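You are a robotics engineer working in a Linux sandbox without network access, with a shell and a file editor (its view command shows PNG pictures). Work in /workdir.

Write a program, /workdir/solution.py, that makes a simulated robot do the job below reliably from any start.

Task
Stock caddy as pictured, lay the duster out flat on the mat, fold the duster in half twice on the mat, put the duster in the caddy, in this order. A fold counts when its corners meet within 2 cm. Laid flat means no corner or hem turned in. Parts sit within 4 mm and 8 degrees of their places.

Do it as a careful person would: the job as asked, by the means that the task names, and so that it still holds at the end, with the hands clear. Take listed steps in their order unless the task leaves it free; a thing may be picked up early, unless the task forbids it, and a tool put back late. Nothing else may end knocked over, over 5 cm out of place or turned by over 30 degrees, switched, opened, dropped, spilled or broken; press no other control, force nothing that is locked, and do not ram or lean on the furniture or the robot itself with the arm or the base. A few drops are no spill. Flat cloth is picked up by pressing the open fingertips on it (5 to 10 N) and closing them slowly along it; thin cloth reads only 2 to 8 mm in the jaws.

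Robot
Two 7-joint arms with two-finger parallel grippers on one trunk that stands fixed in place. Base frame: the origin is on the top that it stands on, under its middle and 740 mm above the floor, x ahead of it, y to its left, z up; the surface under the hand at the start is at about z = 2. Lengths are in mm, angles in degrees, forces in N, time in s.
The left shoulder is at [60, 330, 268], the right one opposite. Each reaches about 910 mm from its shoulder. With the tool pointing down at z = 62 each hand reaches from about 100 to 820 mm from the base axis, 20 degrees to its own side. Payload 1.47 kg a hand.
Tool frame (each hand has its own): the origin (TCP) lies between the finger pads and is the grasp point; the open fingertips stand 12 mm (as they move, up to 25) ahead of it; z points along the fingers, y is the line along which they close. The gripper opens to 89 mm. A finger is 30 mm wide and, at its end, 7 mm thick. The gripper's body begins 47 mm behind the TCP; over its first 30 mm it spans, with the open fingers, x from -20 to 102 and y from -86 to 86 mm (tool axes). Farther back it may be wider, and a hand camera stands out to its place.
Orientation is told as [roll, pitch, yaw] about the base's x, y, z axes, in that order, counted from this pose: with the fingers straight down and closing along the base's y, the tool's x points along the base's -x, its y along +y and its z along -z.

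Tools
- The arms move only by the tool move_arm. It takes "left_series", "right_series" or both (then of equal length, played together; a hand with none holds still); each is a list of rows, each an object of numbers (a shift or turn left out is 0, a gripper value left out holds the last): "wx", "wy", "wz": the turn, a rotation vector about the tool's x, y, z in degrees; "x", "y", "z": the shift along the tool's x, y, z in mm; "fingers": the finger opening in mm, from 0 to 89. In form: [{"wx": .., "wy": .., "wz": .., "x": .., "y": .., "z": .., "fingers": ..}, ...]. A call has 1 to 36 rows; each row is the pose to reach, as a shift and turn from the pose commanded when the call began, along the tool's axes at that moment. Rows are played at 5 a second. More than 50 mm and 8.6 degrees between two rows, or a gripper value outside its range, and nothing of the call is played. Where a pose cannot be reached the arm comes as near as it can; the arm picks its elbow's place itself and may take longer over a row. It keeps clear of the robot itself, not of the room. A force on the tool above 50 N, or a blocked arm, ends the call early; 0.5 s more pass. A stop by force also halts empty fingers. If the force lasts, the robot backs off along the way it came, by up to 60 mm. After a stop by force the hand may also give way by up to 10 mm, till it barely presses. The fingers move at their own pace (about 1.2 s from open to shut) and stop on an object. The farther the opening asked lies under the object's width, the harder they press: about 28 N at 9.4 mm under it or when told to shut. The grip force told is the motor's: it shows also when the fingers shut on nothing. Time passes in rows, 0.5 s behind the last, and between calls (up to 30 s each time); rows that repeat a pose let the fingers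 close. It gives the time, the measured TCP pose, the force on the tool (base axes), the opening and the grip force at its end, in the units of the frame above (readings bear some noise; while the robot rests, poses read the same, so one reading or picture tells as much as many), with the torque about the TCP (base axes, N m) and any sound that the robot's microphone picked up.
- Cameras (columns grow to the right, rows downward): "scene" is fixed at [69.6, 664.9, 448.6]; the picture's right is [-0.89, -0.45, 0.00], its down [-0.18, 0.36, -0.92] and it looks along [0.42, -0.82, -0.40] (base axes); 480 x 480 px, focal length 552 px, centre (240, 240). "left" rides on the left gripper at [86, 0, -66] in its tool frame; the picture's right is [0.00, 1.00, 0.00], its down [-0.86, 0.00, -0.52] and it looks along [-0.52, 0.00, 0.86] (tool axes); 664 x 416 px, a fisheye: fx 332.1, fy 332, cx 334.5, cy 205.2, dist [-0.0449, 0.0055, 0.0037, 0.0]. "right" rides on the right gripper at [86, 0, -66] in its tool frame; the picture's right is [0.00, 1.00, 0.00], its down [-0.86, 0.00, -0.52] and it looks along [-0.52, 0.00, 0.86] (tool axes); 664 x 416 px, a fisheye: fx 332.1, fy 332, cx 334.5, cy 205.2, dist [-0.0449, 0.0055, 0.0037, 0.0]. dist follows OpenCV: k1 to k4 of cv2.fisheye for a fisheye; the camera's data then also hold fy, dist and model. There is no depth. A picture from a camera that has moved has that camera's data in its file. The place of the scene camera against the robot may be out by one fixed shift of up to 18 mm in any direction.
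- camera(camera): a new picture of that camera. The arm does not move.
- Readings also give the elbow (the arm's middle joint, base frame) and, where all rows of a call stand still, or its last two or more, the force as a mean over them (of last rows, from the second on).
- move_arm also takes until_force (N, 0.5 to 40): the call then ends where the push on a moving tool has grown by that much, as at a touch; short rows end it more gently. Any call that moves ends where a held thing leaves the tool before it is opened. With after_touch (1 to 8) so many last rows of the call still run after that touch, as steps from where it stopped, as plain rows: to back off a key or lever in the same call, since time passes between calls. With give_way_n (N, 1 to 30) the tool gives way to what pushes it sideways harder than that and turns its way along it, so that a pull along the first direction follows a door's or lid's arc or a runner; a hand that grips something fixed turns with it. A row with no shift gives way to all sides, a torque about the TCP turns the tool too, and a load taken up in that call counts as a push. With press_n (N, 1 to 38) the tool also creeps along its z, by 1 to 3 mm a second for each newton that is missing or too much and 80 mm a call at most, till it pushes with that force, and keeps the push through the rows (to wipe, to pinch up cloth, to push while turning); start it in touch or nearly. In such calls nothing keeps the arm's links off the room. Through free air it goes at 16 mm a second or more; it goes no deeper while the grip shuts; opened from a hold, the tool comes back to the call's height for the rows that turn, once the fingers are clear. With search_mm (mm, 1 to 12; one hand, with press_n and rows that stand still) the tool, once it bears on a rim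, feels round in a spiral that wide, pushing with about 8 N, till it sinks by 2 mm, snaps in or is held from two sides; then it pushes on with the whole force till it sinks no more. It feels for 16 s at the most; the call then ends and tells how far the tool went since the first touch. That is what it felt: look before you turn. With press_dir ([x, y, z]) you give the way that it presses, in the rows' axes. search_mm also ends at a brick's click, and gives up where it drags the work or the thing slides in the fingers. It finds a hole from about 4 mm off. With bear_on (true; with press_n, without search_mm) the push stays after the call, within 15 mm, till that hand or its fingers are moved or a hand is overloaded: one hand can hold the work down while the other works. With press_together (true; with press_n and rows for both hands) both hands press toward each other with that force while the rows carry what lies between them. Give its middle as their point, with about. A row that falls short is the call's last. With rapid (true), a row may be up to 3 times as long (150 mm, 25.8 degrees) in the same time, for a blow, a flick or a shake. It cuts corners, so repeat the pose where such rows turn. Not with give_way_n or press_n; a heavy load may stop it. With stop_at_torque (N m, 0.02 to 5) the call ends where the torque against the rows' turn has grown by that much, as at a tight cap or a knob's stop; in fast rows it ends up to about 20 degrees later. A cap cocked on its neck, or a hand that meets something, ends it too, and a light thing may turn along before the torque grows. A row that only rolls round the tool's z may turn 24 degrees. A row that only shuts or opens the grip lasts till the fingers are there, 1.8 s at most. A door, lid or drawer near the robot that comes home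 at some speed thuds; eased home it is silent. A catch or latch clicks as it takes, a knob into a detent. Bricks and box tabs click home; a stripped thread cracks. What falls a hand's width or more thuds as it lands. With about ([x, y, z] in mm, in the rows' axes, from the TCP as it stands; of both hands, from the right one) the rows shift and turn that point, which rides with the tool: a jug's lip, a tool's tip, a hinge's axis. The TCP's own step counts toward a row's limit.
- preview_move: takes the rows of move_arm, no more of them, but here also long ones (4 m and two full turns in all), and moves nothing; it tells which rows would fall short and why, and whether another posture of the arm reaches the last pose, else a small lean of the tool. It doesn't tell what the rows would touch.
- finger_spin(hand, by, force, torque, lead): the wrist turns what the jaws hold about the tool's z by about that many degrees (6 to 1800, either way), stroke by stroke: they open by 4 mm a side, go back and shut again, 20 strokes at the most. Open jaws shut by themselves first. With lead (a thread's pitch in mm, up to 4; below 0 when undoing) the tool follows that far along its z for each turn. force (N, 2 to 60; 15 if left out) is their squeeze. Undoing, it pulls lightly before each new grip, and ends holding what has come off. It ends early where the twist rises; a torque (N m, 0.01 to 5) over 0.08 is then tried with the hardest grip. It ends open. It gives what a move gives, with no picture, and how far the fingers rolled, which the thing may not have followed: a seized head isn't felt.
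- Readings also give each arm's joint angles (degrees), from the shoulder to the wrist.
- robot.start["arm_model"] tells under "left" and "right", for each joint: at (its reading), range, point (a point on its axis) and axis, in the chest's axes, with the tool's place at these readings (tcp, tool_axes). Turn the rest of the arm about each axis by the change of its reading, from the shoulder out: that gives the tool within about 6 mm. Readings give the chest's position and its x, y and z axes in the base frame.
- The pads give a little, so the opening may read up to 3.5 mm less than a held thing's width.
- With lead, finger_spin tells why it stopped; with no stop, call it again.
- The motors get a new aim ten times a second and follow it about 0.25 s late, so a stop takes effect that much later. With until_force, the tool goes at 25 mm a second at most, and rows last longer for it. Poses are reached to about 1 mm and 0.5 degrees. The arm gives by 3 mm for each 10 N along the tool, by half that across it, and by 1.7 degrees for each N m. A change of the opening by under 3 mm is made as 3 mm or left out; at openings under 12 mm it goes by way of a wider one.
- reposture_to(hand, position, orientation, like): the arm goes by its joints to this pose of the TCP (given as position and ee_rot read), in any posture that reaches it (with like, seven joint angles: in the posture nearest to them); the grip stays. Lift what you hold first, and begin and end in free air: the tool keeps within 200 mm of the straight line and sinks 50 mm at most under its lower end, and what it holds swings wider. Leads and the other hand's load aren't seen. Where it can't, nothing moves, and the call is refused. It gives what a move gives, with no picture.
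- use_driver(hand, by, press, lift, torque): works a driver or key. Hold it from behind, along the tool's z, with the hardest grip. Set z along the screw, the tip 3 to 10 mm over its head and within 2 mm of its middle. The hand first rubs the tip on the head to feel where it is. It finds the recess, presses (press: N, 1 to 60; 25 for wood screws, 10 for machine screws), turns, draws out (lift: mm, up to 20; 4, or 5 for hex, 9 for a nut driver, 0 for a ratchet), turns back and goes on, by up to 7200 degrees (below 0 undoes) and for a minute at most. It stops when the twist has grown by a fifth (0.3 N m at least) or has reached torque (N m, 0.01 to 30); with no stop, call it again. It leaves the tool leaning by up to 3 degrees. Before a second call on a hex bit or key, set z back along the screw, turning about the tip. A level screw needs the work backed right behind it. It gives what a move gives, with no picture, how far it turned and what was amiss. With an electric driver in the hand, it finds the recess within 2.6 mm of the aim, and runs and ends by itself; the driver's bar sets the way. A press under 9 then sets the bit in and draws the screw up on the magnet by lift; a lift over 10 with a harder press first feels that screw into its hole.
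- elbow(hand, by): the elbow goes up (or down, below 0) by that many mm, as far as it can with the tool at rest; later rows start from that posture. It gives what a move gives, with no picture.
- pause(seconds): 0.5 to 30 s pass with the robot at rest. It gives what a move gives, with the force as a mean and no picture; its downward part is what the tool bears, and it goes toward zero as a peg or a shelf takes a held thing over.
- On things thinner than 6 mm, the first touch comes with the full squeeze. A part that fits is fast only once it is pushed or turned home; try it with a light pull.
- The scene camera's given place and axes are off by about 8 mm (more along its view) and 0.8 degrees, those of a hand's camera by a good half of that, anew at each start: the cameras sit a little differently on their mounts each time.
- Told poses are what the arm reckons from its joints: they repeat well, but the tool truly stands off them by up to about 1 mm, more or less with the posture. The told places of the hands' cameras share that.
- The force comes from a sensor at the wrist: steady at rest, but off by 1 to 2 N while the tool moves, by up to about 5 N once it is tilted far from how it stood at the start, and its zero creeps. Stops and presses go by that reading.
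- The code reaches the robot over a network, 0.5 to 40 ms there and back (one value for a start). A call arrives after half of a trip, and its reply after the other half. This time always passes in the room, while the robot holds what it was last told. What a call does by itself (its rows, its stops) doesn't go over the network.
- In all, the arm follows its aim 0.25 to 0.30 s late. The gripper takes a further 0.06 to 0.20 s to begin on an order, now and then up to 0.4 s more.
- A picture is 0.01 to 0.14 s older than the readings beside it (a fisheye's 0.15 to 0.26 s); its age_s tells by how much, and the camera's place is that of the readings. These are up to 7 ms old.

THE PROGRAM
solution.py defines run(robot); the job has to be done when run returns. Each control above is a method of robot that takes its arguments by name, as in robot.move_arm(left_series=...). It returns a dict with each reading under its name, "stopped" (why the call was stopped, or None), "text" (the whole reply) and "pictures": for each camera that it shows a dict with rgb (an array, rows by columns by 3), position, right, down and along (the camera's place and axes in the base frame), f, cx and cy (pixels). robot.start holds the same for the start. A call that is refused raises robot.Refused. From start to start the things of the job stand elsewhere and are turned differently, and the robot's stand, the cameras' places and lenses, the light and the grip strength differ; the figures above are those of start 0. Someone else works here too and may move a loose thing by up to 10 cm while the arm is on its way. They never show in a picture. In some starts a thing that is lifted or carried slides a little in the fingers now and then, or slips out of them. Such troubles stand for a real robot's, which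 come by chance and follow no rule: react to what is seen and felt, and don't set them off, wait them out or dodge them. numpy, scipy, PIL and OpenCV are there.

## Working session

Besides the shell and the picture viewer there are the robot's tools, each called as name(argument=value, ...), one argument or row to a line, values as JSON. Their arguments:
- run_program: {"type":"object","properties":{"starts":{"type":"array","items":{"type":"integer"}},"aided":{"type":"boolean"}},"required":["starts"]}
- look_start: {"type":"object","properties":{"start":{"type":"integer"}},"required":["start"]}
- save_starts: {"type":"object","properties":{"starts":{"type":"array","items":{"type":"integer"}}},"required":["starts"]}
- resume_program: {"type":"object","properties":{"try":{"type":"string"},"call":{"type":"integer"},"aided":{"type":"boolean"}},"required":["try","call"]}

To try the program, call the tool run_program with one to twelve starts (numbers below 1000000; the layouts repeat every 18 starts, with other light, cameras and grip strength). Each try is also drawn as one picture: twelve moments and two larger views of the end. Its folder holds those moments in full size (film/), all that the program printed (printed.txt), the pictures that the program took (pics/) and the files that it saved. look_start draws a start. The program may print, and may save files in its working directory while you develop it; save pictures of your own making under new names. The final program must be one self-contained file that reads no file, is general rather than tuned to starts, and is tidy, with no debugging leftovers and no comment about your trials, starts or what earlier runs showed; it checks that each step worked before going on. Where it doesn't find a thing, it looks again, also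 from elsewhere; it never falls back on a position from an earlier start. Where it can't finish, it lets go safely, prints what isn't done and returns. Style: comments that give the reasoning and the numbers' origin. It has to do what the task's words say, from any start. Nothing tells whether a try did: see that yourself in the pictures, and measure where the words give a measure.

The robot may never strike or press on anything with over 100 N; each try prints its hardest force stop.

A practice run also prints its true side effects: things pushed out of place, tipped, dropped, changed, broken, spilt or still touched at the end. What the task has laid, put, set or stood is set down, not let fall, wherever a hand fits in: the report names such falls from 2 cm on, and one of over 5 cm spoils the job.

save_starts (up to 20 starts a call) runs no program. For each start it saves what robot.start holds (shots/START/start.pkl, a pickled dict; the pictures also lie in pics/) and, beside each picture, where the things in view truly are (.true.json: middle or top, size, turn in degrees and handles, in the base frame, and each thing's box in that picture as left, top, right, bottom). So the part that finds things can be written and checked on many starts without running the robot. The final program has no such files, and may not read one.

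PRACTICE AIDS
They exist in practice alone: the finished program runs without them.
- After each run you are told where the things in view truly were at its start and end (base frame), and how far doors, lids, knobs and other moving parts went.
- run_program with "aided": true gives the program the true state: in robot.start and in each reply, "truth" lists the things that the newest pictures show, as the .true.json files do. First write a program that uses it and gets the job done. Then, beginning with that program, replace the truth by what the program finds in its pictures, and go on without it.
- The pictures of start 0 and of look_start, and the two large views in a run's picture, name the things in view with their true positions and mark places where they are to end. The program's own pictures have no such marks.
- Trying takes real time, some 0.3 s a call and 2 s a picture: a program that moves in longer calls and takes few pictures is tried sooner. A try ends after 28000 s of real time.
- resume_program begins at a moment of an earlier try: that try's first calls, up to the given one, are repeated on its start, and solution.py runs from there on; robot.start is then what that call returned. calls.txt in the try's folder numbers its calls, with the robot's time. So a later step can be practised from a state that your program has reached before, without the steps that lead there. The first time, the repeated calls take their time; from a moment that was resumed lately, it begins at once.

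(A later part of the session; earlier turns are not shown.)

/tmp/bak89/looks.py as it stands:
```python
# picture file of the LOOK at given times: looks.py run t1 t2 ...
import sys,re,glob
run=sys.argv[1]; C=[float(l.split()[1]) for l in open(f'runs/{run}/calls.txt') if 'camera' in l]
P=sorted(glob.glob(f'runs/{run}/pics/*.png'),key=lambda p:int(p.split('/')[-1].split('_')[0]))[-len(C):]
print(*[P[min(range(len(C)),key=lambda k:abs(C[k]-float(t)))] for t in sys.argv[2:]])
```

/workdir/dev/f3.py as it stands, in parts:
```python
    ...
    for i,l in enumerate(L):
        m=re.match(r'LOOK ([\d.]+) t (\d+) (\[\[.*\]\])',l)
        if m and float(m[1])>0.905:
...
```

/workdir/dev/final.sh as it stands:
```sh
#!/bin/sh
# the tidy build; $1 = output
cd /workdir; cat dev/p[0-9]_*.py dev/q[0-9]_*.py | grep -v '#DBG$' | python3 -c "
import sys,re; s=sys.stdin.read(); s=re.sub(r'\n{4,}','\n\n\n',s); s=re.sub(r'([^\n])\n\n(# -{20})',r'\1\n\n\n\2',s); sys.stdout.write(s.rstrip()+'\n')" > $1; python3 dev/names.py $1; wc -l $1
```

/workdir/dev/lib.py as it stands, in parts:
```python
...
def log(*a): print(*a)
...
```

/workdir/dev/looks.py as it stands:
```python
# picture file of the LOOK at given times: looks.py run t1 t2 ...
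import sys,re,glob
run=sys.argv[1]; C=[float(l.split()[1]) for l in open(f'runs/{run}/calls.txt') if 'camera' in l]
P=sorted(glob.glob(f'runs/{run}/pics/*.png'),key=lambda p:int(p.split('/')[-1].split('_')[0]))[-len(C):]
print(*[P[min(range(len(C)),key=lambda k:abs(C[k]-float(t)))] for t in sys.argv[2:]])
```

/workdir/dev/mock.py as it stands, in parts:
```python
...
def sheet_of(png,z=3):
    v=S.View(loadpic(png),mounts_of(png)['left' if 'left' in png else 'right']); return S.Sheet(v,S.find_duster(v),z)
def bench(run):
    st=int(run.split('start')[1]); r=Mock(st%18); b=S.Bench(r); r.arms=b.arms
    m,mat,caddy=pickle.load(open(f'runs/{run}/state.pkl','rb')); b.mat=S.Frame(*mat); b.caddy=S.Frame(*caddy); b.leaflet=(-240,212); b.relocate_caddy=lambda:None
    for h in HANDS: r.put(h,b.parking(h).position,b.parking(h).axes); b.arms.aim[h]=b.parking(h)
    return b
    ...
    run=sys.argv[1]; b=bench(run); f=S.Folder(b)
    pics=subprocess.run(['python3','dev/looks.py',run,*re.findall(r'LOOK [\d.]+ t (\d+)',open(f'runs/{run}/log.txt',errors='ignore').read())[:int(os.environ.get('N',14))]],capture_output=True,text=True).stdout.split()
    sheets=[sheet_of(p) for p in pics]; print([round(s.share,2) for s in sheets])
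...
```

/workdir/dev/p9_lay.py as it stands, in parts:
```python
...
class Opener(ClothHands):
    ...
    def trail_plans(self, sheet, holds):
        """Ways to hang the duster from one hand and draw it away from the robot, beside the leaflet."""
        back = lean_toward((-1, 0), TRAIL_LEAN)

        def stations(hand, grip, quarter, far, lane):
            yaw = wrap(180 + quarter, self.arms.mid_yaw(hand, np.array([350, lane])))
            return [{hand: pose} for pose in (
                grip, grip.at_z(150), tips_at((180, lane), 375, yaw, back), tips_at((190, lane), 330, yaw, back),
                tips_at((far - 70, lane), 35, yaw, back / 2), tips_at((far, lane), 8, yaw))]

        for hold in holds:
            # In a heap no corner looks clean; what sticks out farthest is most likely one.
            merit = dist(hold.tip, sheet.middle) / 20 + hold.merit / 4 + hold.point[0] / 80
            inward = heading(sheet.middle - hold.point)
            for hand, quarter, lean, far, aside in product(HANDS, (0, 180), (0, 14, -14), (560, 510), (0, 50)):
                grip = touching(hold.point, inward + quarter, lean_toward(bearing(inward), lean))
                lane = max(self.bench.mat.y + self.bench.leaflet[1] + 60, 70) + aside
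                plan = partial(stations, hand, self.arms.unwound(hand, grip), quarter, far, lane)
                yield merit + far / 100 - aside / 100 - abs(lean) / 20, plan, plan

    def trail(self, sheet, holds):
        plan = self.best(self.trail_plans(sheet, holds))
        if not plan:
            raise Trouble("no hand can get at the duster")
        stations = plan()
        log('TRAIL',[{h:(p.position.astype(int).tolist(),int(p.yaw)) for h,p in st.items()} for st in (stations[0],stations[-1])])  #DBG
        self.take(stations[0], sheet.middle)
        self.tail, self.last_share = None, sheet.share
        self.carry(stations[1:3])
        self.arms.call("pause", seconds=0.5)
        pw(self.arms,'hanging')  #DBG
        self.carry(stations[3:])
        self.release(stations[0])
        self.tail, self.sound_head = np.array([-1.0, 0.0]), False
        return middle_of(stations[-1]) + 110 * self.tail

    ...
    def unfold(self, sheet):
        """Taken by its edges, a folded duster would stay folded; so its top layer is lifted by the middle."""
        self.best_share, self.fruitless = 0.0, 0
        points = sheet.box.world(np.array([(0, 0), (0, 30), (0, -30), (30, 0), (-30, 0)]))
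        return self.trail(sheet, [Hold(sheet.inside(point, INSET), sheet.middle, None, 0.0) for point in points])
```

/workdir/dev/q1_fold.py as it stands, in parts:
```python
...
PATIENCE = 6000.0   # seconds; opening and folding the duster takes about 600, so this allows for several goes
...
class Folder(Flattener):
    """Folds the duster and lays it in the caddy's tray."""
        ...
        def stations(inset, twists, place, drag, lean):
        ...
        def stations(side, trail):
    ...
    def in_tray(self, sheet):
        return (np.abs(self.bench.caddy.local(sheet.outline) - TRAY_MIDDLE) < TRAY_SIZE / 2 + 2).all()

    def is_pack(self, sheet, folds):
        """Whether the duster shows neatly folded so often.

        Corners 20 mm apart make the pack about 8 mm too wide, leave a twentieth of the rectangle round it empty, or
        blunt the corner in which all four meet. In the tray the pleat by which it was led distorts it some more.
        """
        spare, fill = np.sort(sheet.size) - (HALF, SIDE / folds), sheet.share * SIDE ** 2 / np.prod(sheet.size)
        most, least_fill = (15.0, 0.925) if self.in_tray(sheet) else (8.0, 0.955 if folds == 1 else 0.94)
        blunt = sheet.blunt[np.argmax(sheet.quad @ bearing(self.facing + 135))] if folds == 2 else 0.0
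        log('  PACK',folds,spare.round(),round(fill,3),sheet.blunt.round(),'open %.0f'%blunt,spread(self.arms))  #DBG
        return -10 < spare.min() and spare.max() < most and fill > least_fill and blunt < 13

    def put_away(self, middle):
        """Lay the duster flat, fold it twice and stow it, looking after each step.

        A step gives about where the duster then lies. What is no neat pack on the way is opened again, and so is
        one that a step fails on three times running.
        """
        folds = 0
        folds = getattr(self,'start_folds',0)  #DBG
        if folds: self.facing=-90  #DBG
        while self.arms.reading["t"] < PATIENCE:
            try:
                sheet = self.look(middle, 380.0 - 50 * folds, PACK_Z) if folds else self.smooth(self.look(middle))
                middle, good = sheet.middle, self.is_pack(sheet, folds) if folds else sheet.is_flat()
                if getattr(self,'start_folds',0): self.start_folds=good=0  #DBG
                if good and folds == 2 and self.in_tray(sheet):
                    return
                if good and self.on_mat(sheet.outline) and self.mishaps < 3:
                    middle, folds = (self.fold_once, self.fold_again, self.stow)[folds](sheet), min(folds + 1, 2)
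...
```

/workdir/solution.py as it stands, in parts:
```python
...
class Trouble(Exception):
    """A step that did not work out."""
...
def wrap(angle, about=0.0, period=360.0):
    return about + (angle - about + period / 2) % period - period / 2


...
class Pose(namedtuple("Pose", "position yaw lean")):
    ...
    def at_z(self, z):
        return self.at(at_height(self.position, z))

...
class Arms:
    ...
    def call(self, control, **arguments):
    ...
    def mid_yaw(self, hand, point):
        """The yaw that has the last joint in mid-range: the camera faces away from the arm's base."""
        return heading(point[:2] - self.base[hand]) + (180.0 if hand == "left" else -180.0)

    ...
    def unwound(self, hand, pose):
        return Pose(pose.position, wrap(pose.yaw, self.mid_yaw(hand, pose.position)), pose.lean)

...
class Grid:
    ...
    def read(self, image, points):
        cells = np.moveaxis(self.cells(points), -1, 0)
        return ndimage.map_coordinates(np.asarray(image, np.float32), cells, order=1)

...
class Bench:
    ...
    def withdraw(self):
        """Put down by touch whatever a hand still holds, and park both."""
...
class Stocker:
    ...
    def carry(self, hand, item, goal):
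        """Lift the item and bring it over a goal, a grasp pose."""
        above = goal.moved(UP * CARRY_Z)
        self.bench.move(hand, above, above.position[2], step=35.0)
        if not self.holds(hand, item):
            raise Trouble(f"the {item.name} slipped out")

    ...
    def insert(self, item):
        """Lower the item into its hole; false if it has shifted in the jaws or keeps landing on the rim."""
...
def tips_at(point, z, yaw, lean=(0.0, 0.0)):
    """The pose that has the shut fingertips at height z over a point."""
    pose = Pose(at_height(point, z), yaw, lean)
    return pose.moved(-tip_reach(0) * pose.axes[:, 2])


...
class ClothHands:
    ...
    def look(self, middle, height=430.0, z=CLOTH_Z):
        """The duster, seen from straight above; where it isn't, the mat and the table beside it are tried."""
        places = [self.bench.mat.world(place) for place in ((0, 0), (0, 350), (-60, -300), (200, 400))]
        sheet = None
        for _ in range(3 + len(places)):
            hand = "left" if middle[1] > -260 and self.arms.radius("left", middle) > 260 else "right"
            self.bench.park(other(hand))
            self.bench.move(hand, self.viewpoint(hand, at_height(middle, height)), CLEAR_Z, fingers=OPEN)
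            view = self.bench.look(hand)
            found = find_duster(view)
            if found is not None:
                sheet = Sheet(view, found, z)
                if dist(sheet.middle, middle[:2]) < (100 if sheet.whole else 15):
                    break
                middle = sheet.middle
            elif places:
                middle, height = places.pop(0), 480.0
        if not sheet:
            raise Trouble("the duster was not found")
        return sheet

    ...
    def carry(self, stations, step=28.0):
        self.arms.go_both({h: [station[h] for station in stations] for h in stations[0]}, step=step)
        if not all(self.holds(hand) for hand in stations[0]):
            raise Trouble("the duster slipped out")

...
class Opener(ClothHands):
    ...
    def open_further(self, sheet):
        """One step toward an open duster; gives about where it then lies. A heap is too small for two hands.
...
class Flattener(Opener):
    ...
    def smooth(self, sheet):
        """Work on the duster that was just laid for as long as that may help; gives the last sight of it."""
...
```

View /tmp/a.png

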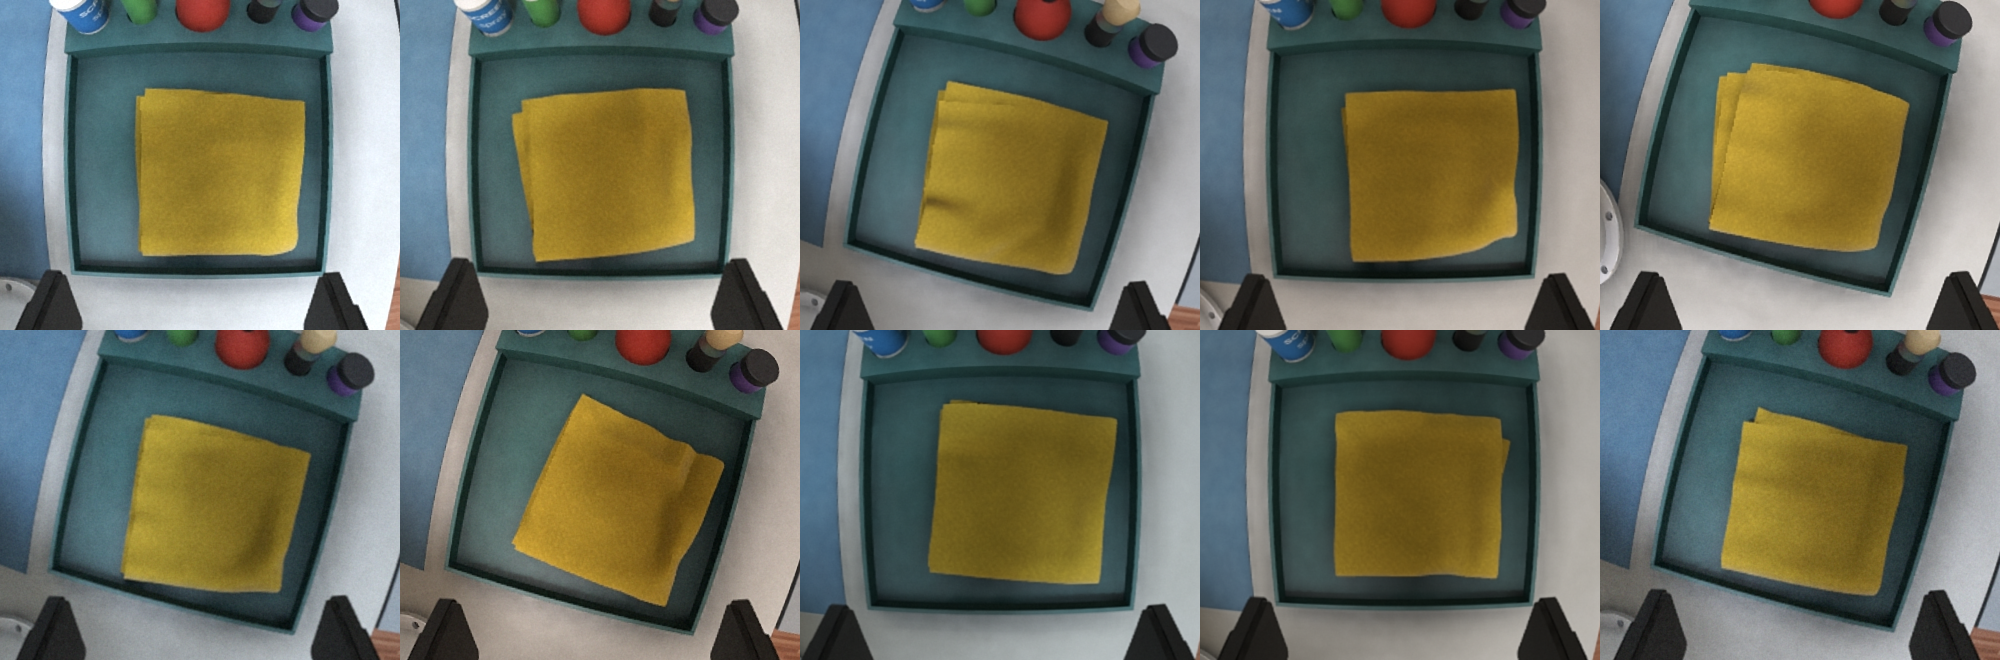

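```bash
cd /workdir && python3 - <<'E'
def sub(f,a,b):
    s=open(f).read(); assert s.count(a)==1,(f,a,s.count(a)); open(f,'w').write(s.replace(a,b))
q='dev/q1_fold.py'
sub(q,"In the tray the pleat by which it was led distorts it some more.","In the tray the pleat by which it was led distorts it some more,\n        but there that corner has the last word.")
sub(q,'''        most, least_fill = (15.0, 0.925) if self.in_tray(sheet) else (8.0, 0.955 if folds == 1 else 0.94)
''','''        most, least_fill, bluntest = (15, 0.925, 11) if self.in_tray(sheet) else (8, 0.955 if folds == 1 else 0.94, 13)
''')
sub(q,"and blunt < 13","and blunt < bluntest")
sub(q,'''        one that a step fails on three times running.
''','''        one that a step fails on three times running. Fifteen failures running leave no hope.
''')
sub(q,'''while self.arms.reading["t"] < PATIENCE:''','''while self.arms.reading["t"] < PATIENCE and self.mishaps < 15:''')
p='dev/p9_lay.py'
sub(p,'''        def stations(hand, grip, quarter, far, lane):
            yaw = wrap(180 + quarter, self.arms.mid_yaw(hand, np.array([350, lane])))
            return [{hand: pose} for pose in (
                grip, grip.at_z(150), tips_at((180, lane), 375, yaw, back), tips_at((190, lane), 330, yaw, back),
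                tips_at((far - 70, lane), 35, yaw, back / 2), tips_at((far, lane), 8, yaw))]
''','''        def stations(hand, grip, quarter, far, lane, detour):
            yaw = wrap(180 + quarter, self.arms.mid_yaw(hand, np.array([350, lane])))
            # From a tray that stands beside the arm's column, the way leads up and round that.
            round_column = [grip.at_z(360), tips_at(self.arms.base[hand] + (240, 0), 360, (grip.yaw + yaw) / 2)]
            return [{hand: pose} for pose in (
                grip, grip.at_z(150), *round_column * detour,
                tips_at((180, lane), 375, yaw, back), tips_at((190, lane), 330, yaw, back),
                tips_at((far - 70, lane), 35, yaw, back / 2), tips_at((far, lane), 8, yaw))]
''')
sub(p,'''                plan = partial(stations, hand, self.arms.unwound(hand, grip), quarter, far, lane)
                yield merit + far / 100 - aside / 100 - abs(lean) / 20, plan, plan
''','''                for detour in {False, bool(hold.point[1] < -330)}:
                    plan = partial(stations, hand, self.arms.unwound(hand, grip), quarter, far, lane, detour)
                    yield merit + far / 100 - aside / 100 - abs(lean) / 20 - 20 * detour, plan, plan
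''')
sub(p,"self.carry(stations[1:3])\n        self.arms.call(\"pause\", seconds=0.5)","self.carry(stations[1:-3])\n        self.arms.call(\"pause\", seconds=0.5)")
sub(p,"        self.carry(stations[3:])\n","        self.carry(stations[-3:])\n")
E
sh dev/final.sh solution.py && python3 -m py_compile solution.py
cat > /tmp/t4.py <<'E'
import sys; sys.path.insert(0,'dev')
from mock import *
import glob
for r in sys.argv[1:]:
    run='091_start'+r; b=bench(run); f=S.Folder(b); f.facing=-90
    pics=sorted(glob.glob(f'runs/{run}/pics/*.png'),key=lambda s:int(s.split('/')[-1].split('_')[0]))
    s=sheet_of(pics[-1],8); print(r,'in tray',f.in_tray(s),'pack',f.is_pack(s,2),end=' ')
    if r in('117','116','114','111'):
        best=f.best; f.best=lambda *a:(p:=best(*a),print('detour',p and p.args[-1],p and p.args[0],end=' '))[0]
        try: f.unfold(s); print('unfold ok',end=' ')
        except S.Trouble as why: print(why,end=' ')
    print(flush=True)
E
(timeout 50 python3 /tmp/t4.py 117 114 115 118 119 > /tmp/o1 2>&1 &); timeout 50 python3 /tmp/t4.py 116 111 120 121 122 > /tmp/o2 2>&1; sleep 2; cat /tmp/o1 /tmp/o2; head -c 600 runs/091_start116/printed.txt; grep -v "s move_arm$\|s pause$\|s camera$\|s reposture_to$" runs/091_start116/calls.txt | head -5; grep -n "DBG\|log(\|open(\|pickle\|truth" solution.py
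```

```text
undefined set()
unused {'run'}
attrs unused set()
attrs unknown {'_replace'}
long []
2407 solution.py
117 in tray True pack False detour True right unfold ok 
114 in tray True pack False detour False right unfold ok 
115 in tray True pack True 
118 in tray True pack True 
119 in tray True pack True 
116 in tray True pack True detour False right unfold ok 
111 in tray True pack True detour False right unfold ok 
120 in tray True pack True 
121 in tray True pack True 
122 in tray True pack False 
Trying again: the middle line did not come up as one pleat
524:    bright = np.log(np.maximum(view.rgb[..., 1], 0.02))
```

```bash
cd /workdir && python3 - <<'E'
f='dev/q1_fold.py'; s=open(f).read(); a="but there that corner has the last word."; assert a in s
open(f,'w').write(s.replace(a,"so there size and fill count for less, and that corner for more."))
E
sh dev/final.sh solution.py && python3 -m py_compile solution.py && cat > /tmp/t5.py <<'E'
import sys; sys.path.insert(0,'dev')
from mock import *
import subprocess,re
run='090_start39'; b=bench(run); f=S.Folder(b)
L=re.findall(r'LOOK ([\d.]+) t (\d+)',open(f'runs/{run}/log.txt',errors='ignore').read())
s=sheet_of(subprocess.run(['python3','dev/looks.py',run,L[0][1]],capture_output=True,text=True).stdout.split()[0])
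print('heap',round(s.share,2),f.open_further(f.smooth(s)))
def lost(*a): raise S.Trouble('the duster was not found')
f.look=lost
try: f.put_away(s.middle)
except S.Trouble as why: print('gave up:',why,f.mishaps)
b.withdraw(); print('withdrawn')
E
timeout 60 python3 /tmp/t5.py | uniq -c; grep -n -i "trial\|start [0-9]\|earlier run\|practice\|harness\|import time" solution.py; tail -22 solution.py
```

```text
undefined set()
unused {'run'}
attrs unused set()
attrs unknown {'_replace'}
long []
2407 solution.py
      1 heap 0.24 [450.   121.79]
     15 Trying again: the duster was not found
      1 gave up: it would not lie flat on the mat 15
      1 withdrawn

# ---------------------------------------------------------------------------------------------
# The job
# ---------------------------------------------------------------------------------------------

def run(robot):
    bench = Bench(robot)
    to_do = ["stocking the caddy", "folding the duster and putting it in the caddy"]
    try:
        views = bench.survey()
        Stocker(bench, views).stock()
        to_do.pop(0)
        bench.relocate_leaflet()
        middle = find_duster(views[0])
        Folder(bench).put_away(bench.mat.world((0, 350)) if middle is None else middle)
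        to_do.pop(0)
    except Trouble as why:
        print(f"Giving up: {why}")
    finally:
        if to_do:
            print("Not done: " + "; ".join(to_do))
        bench.withdraw()
```

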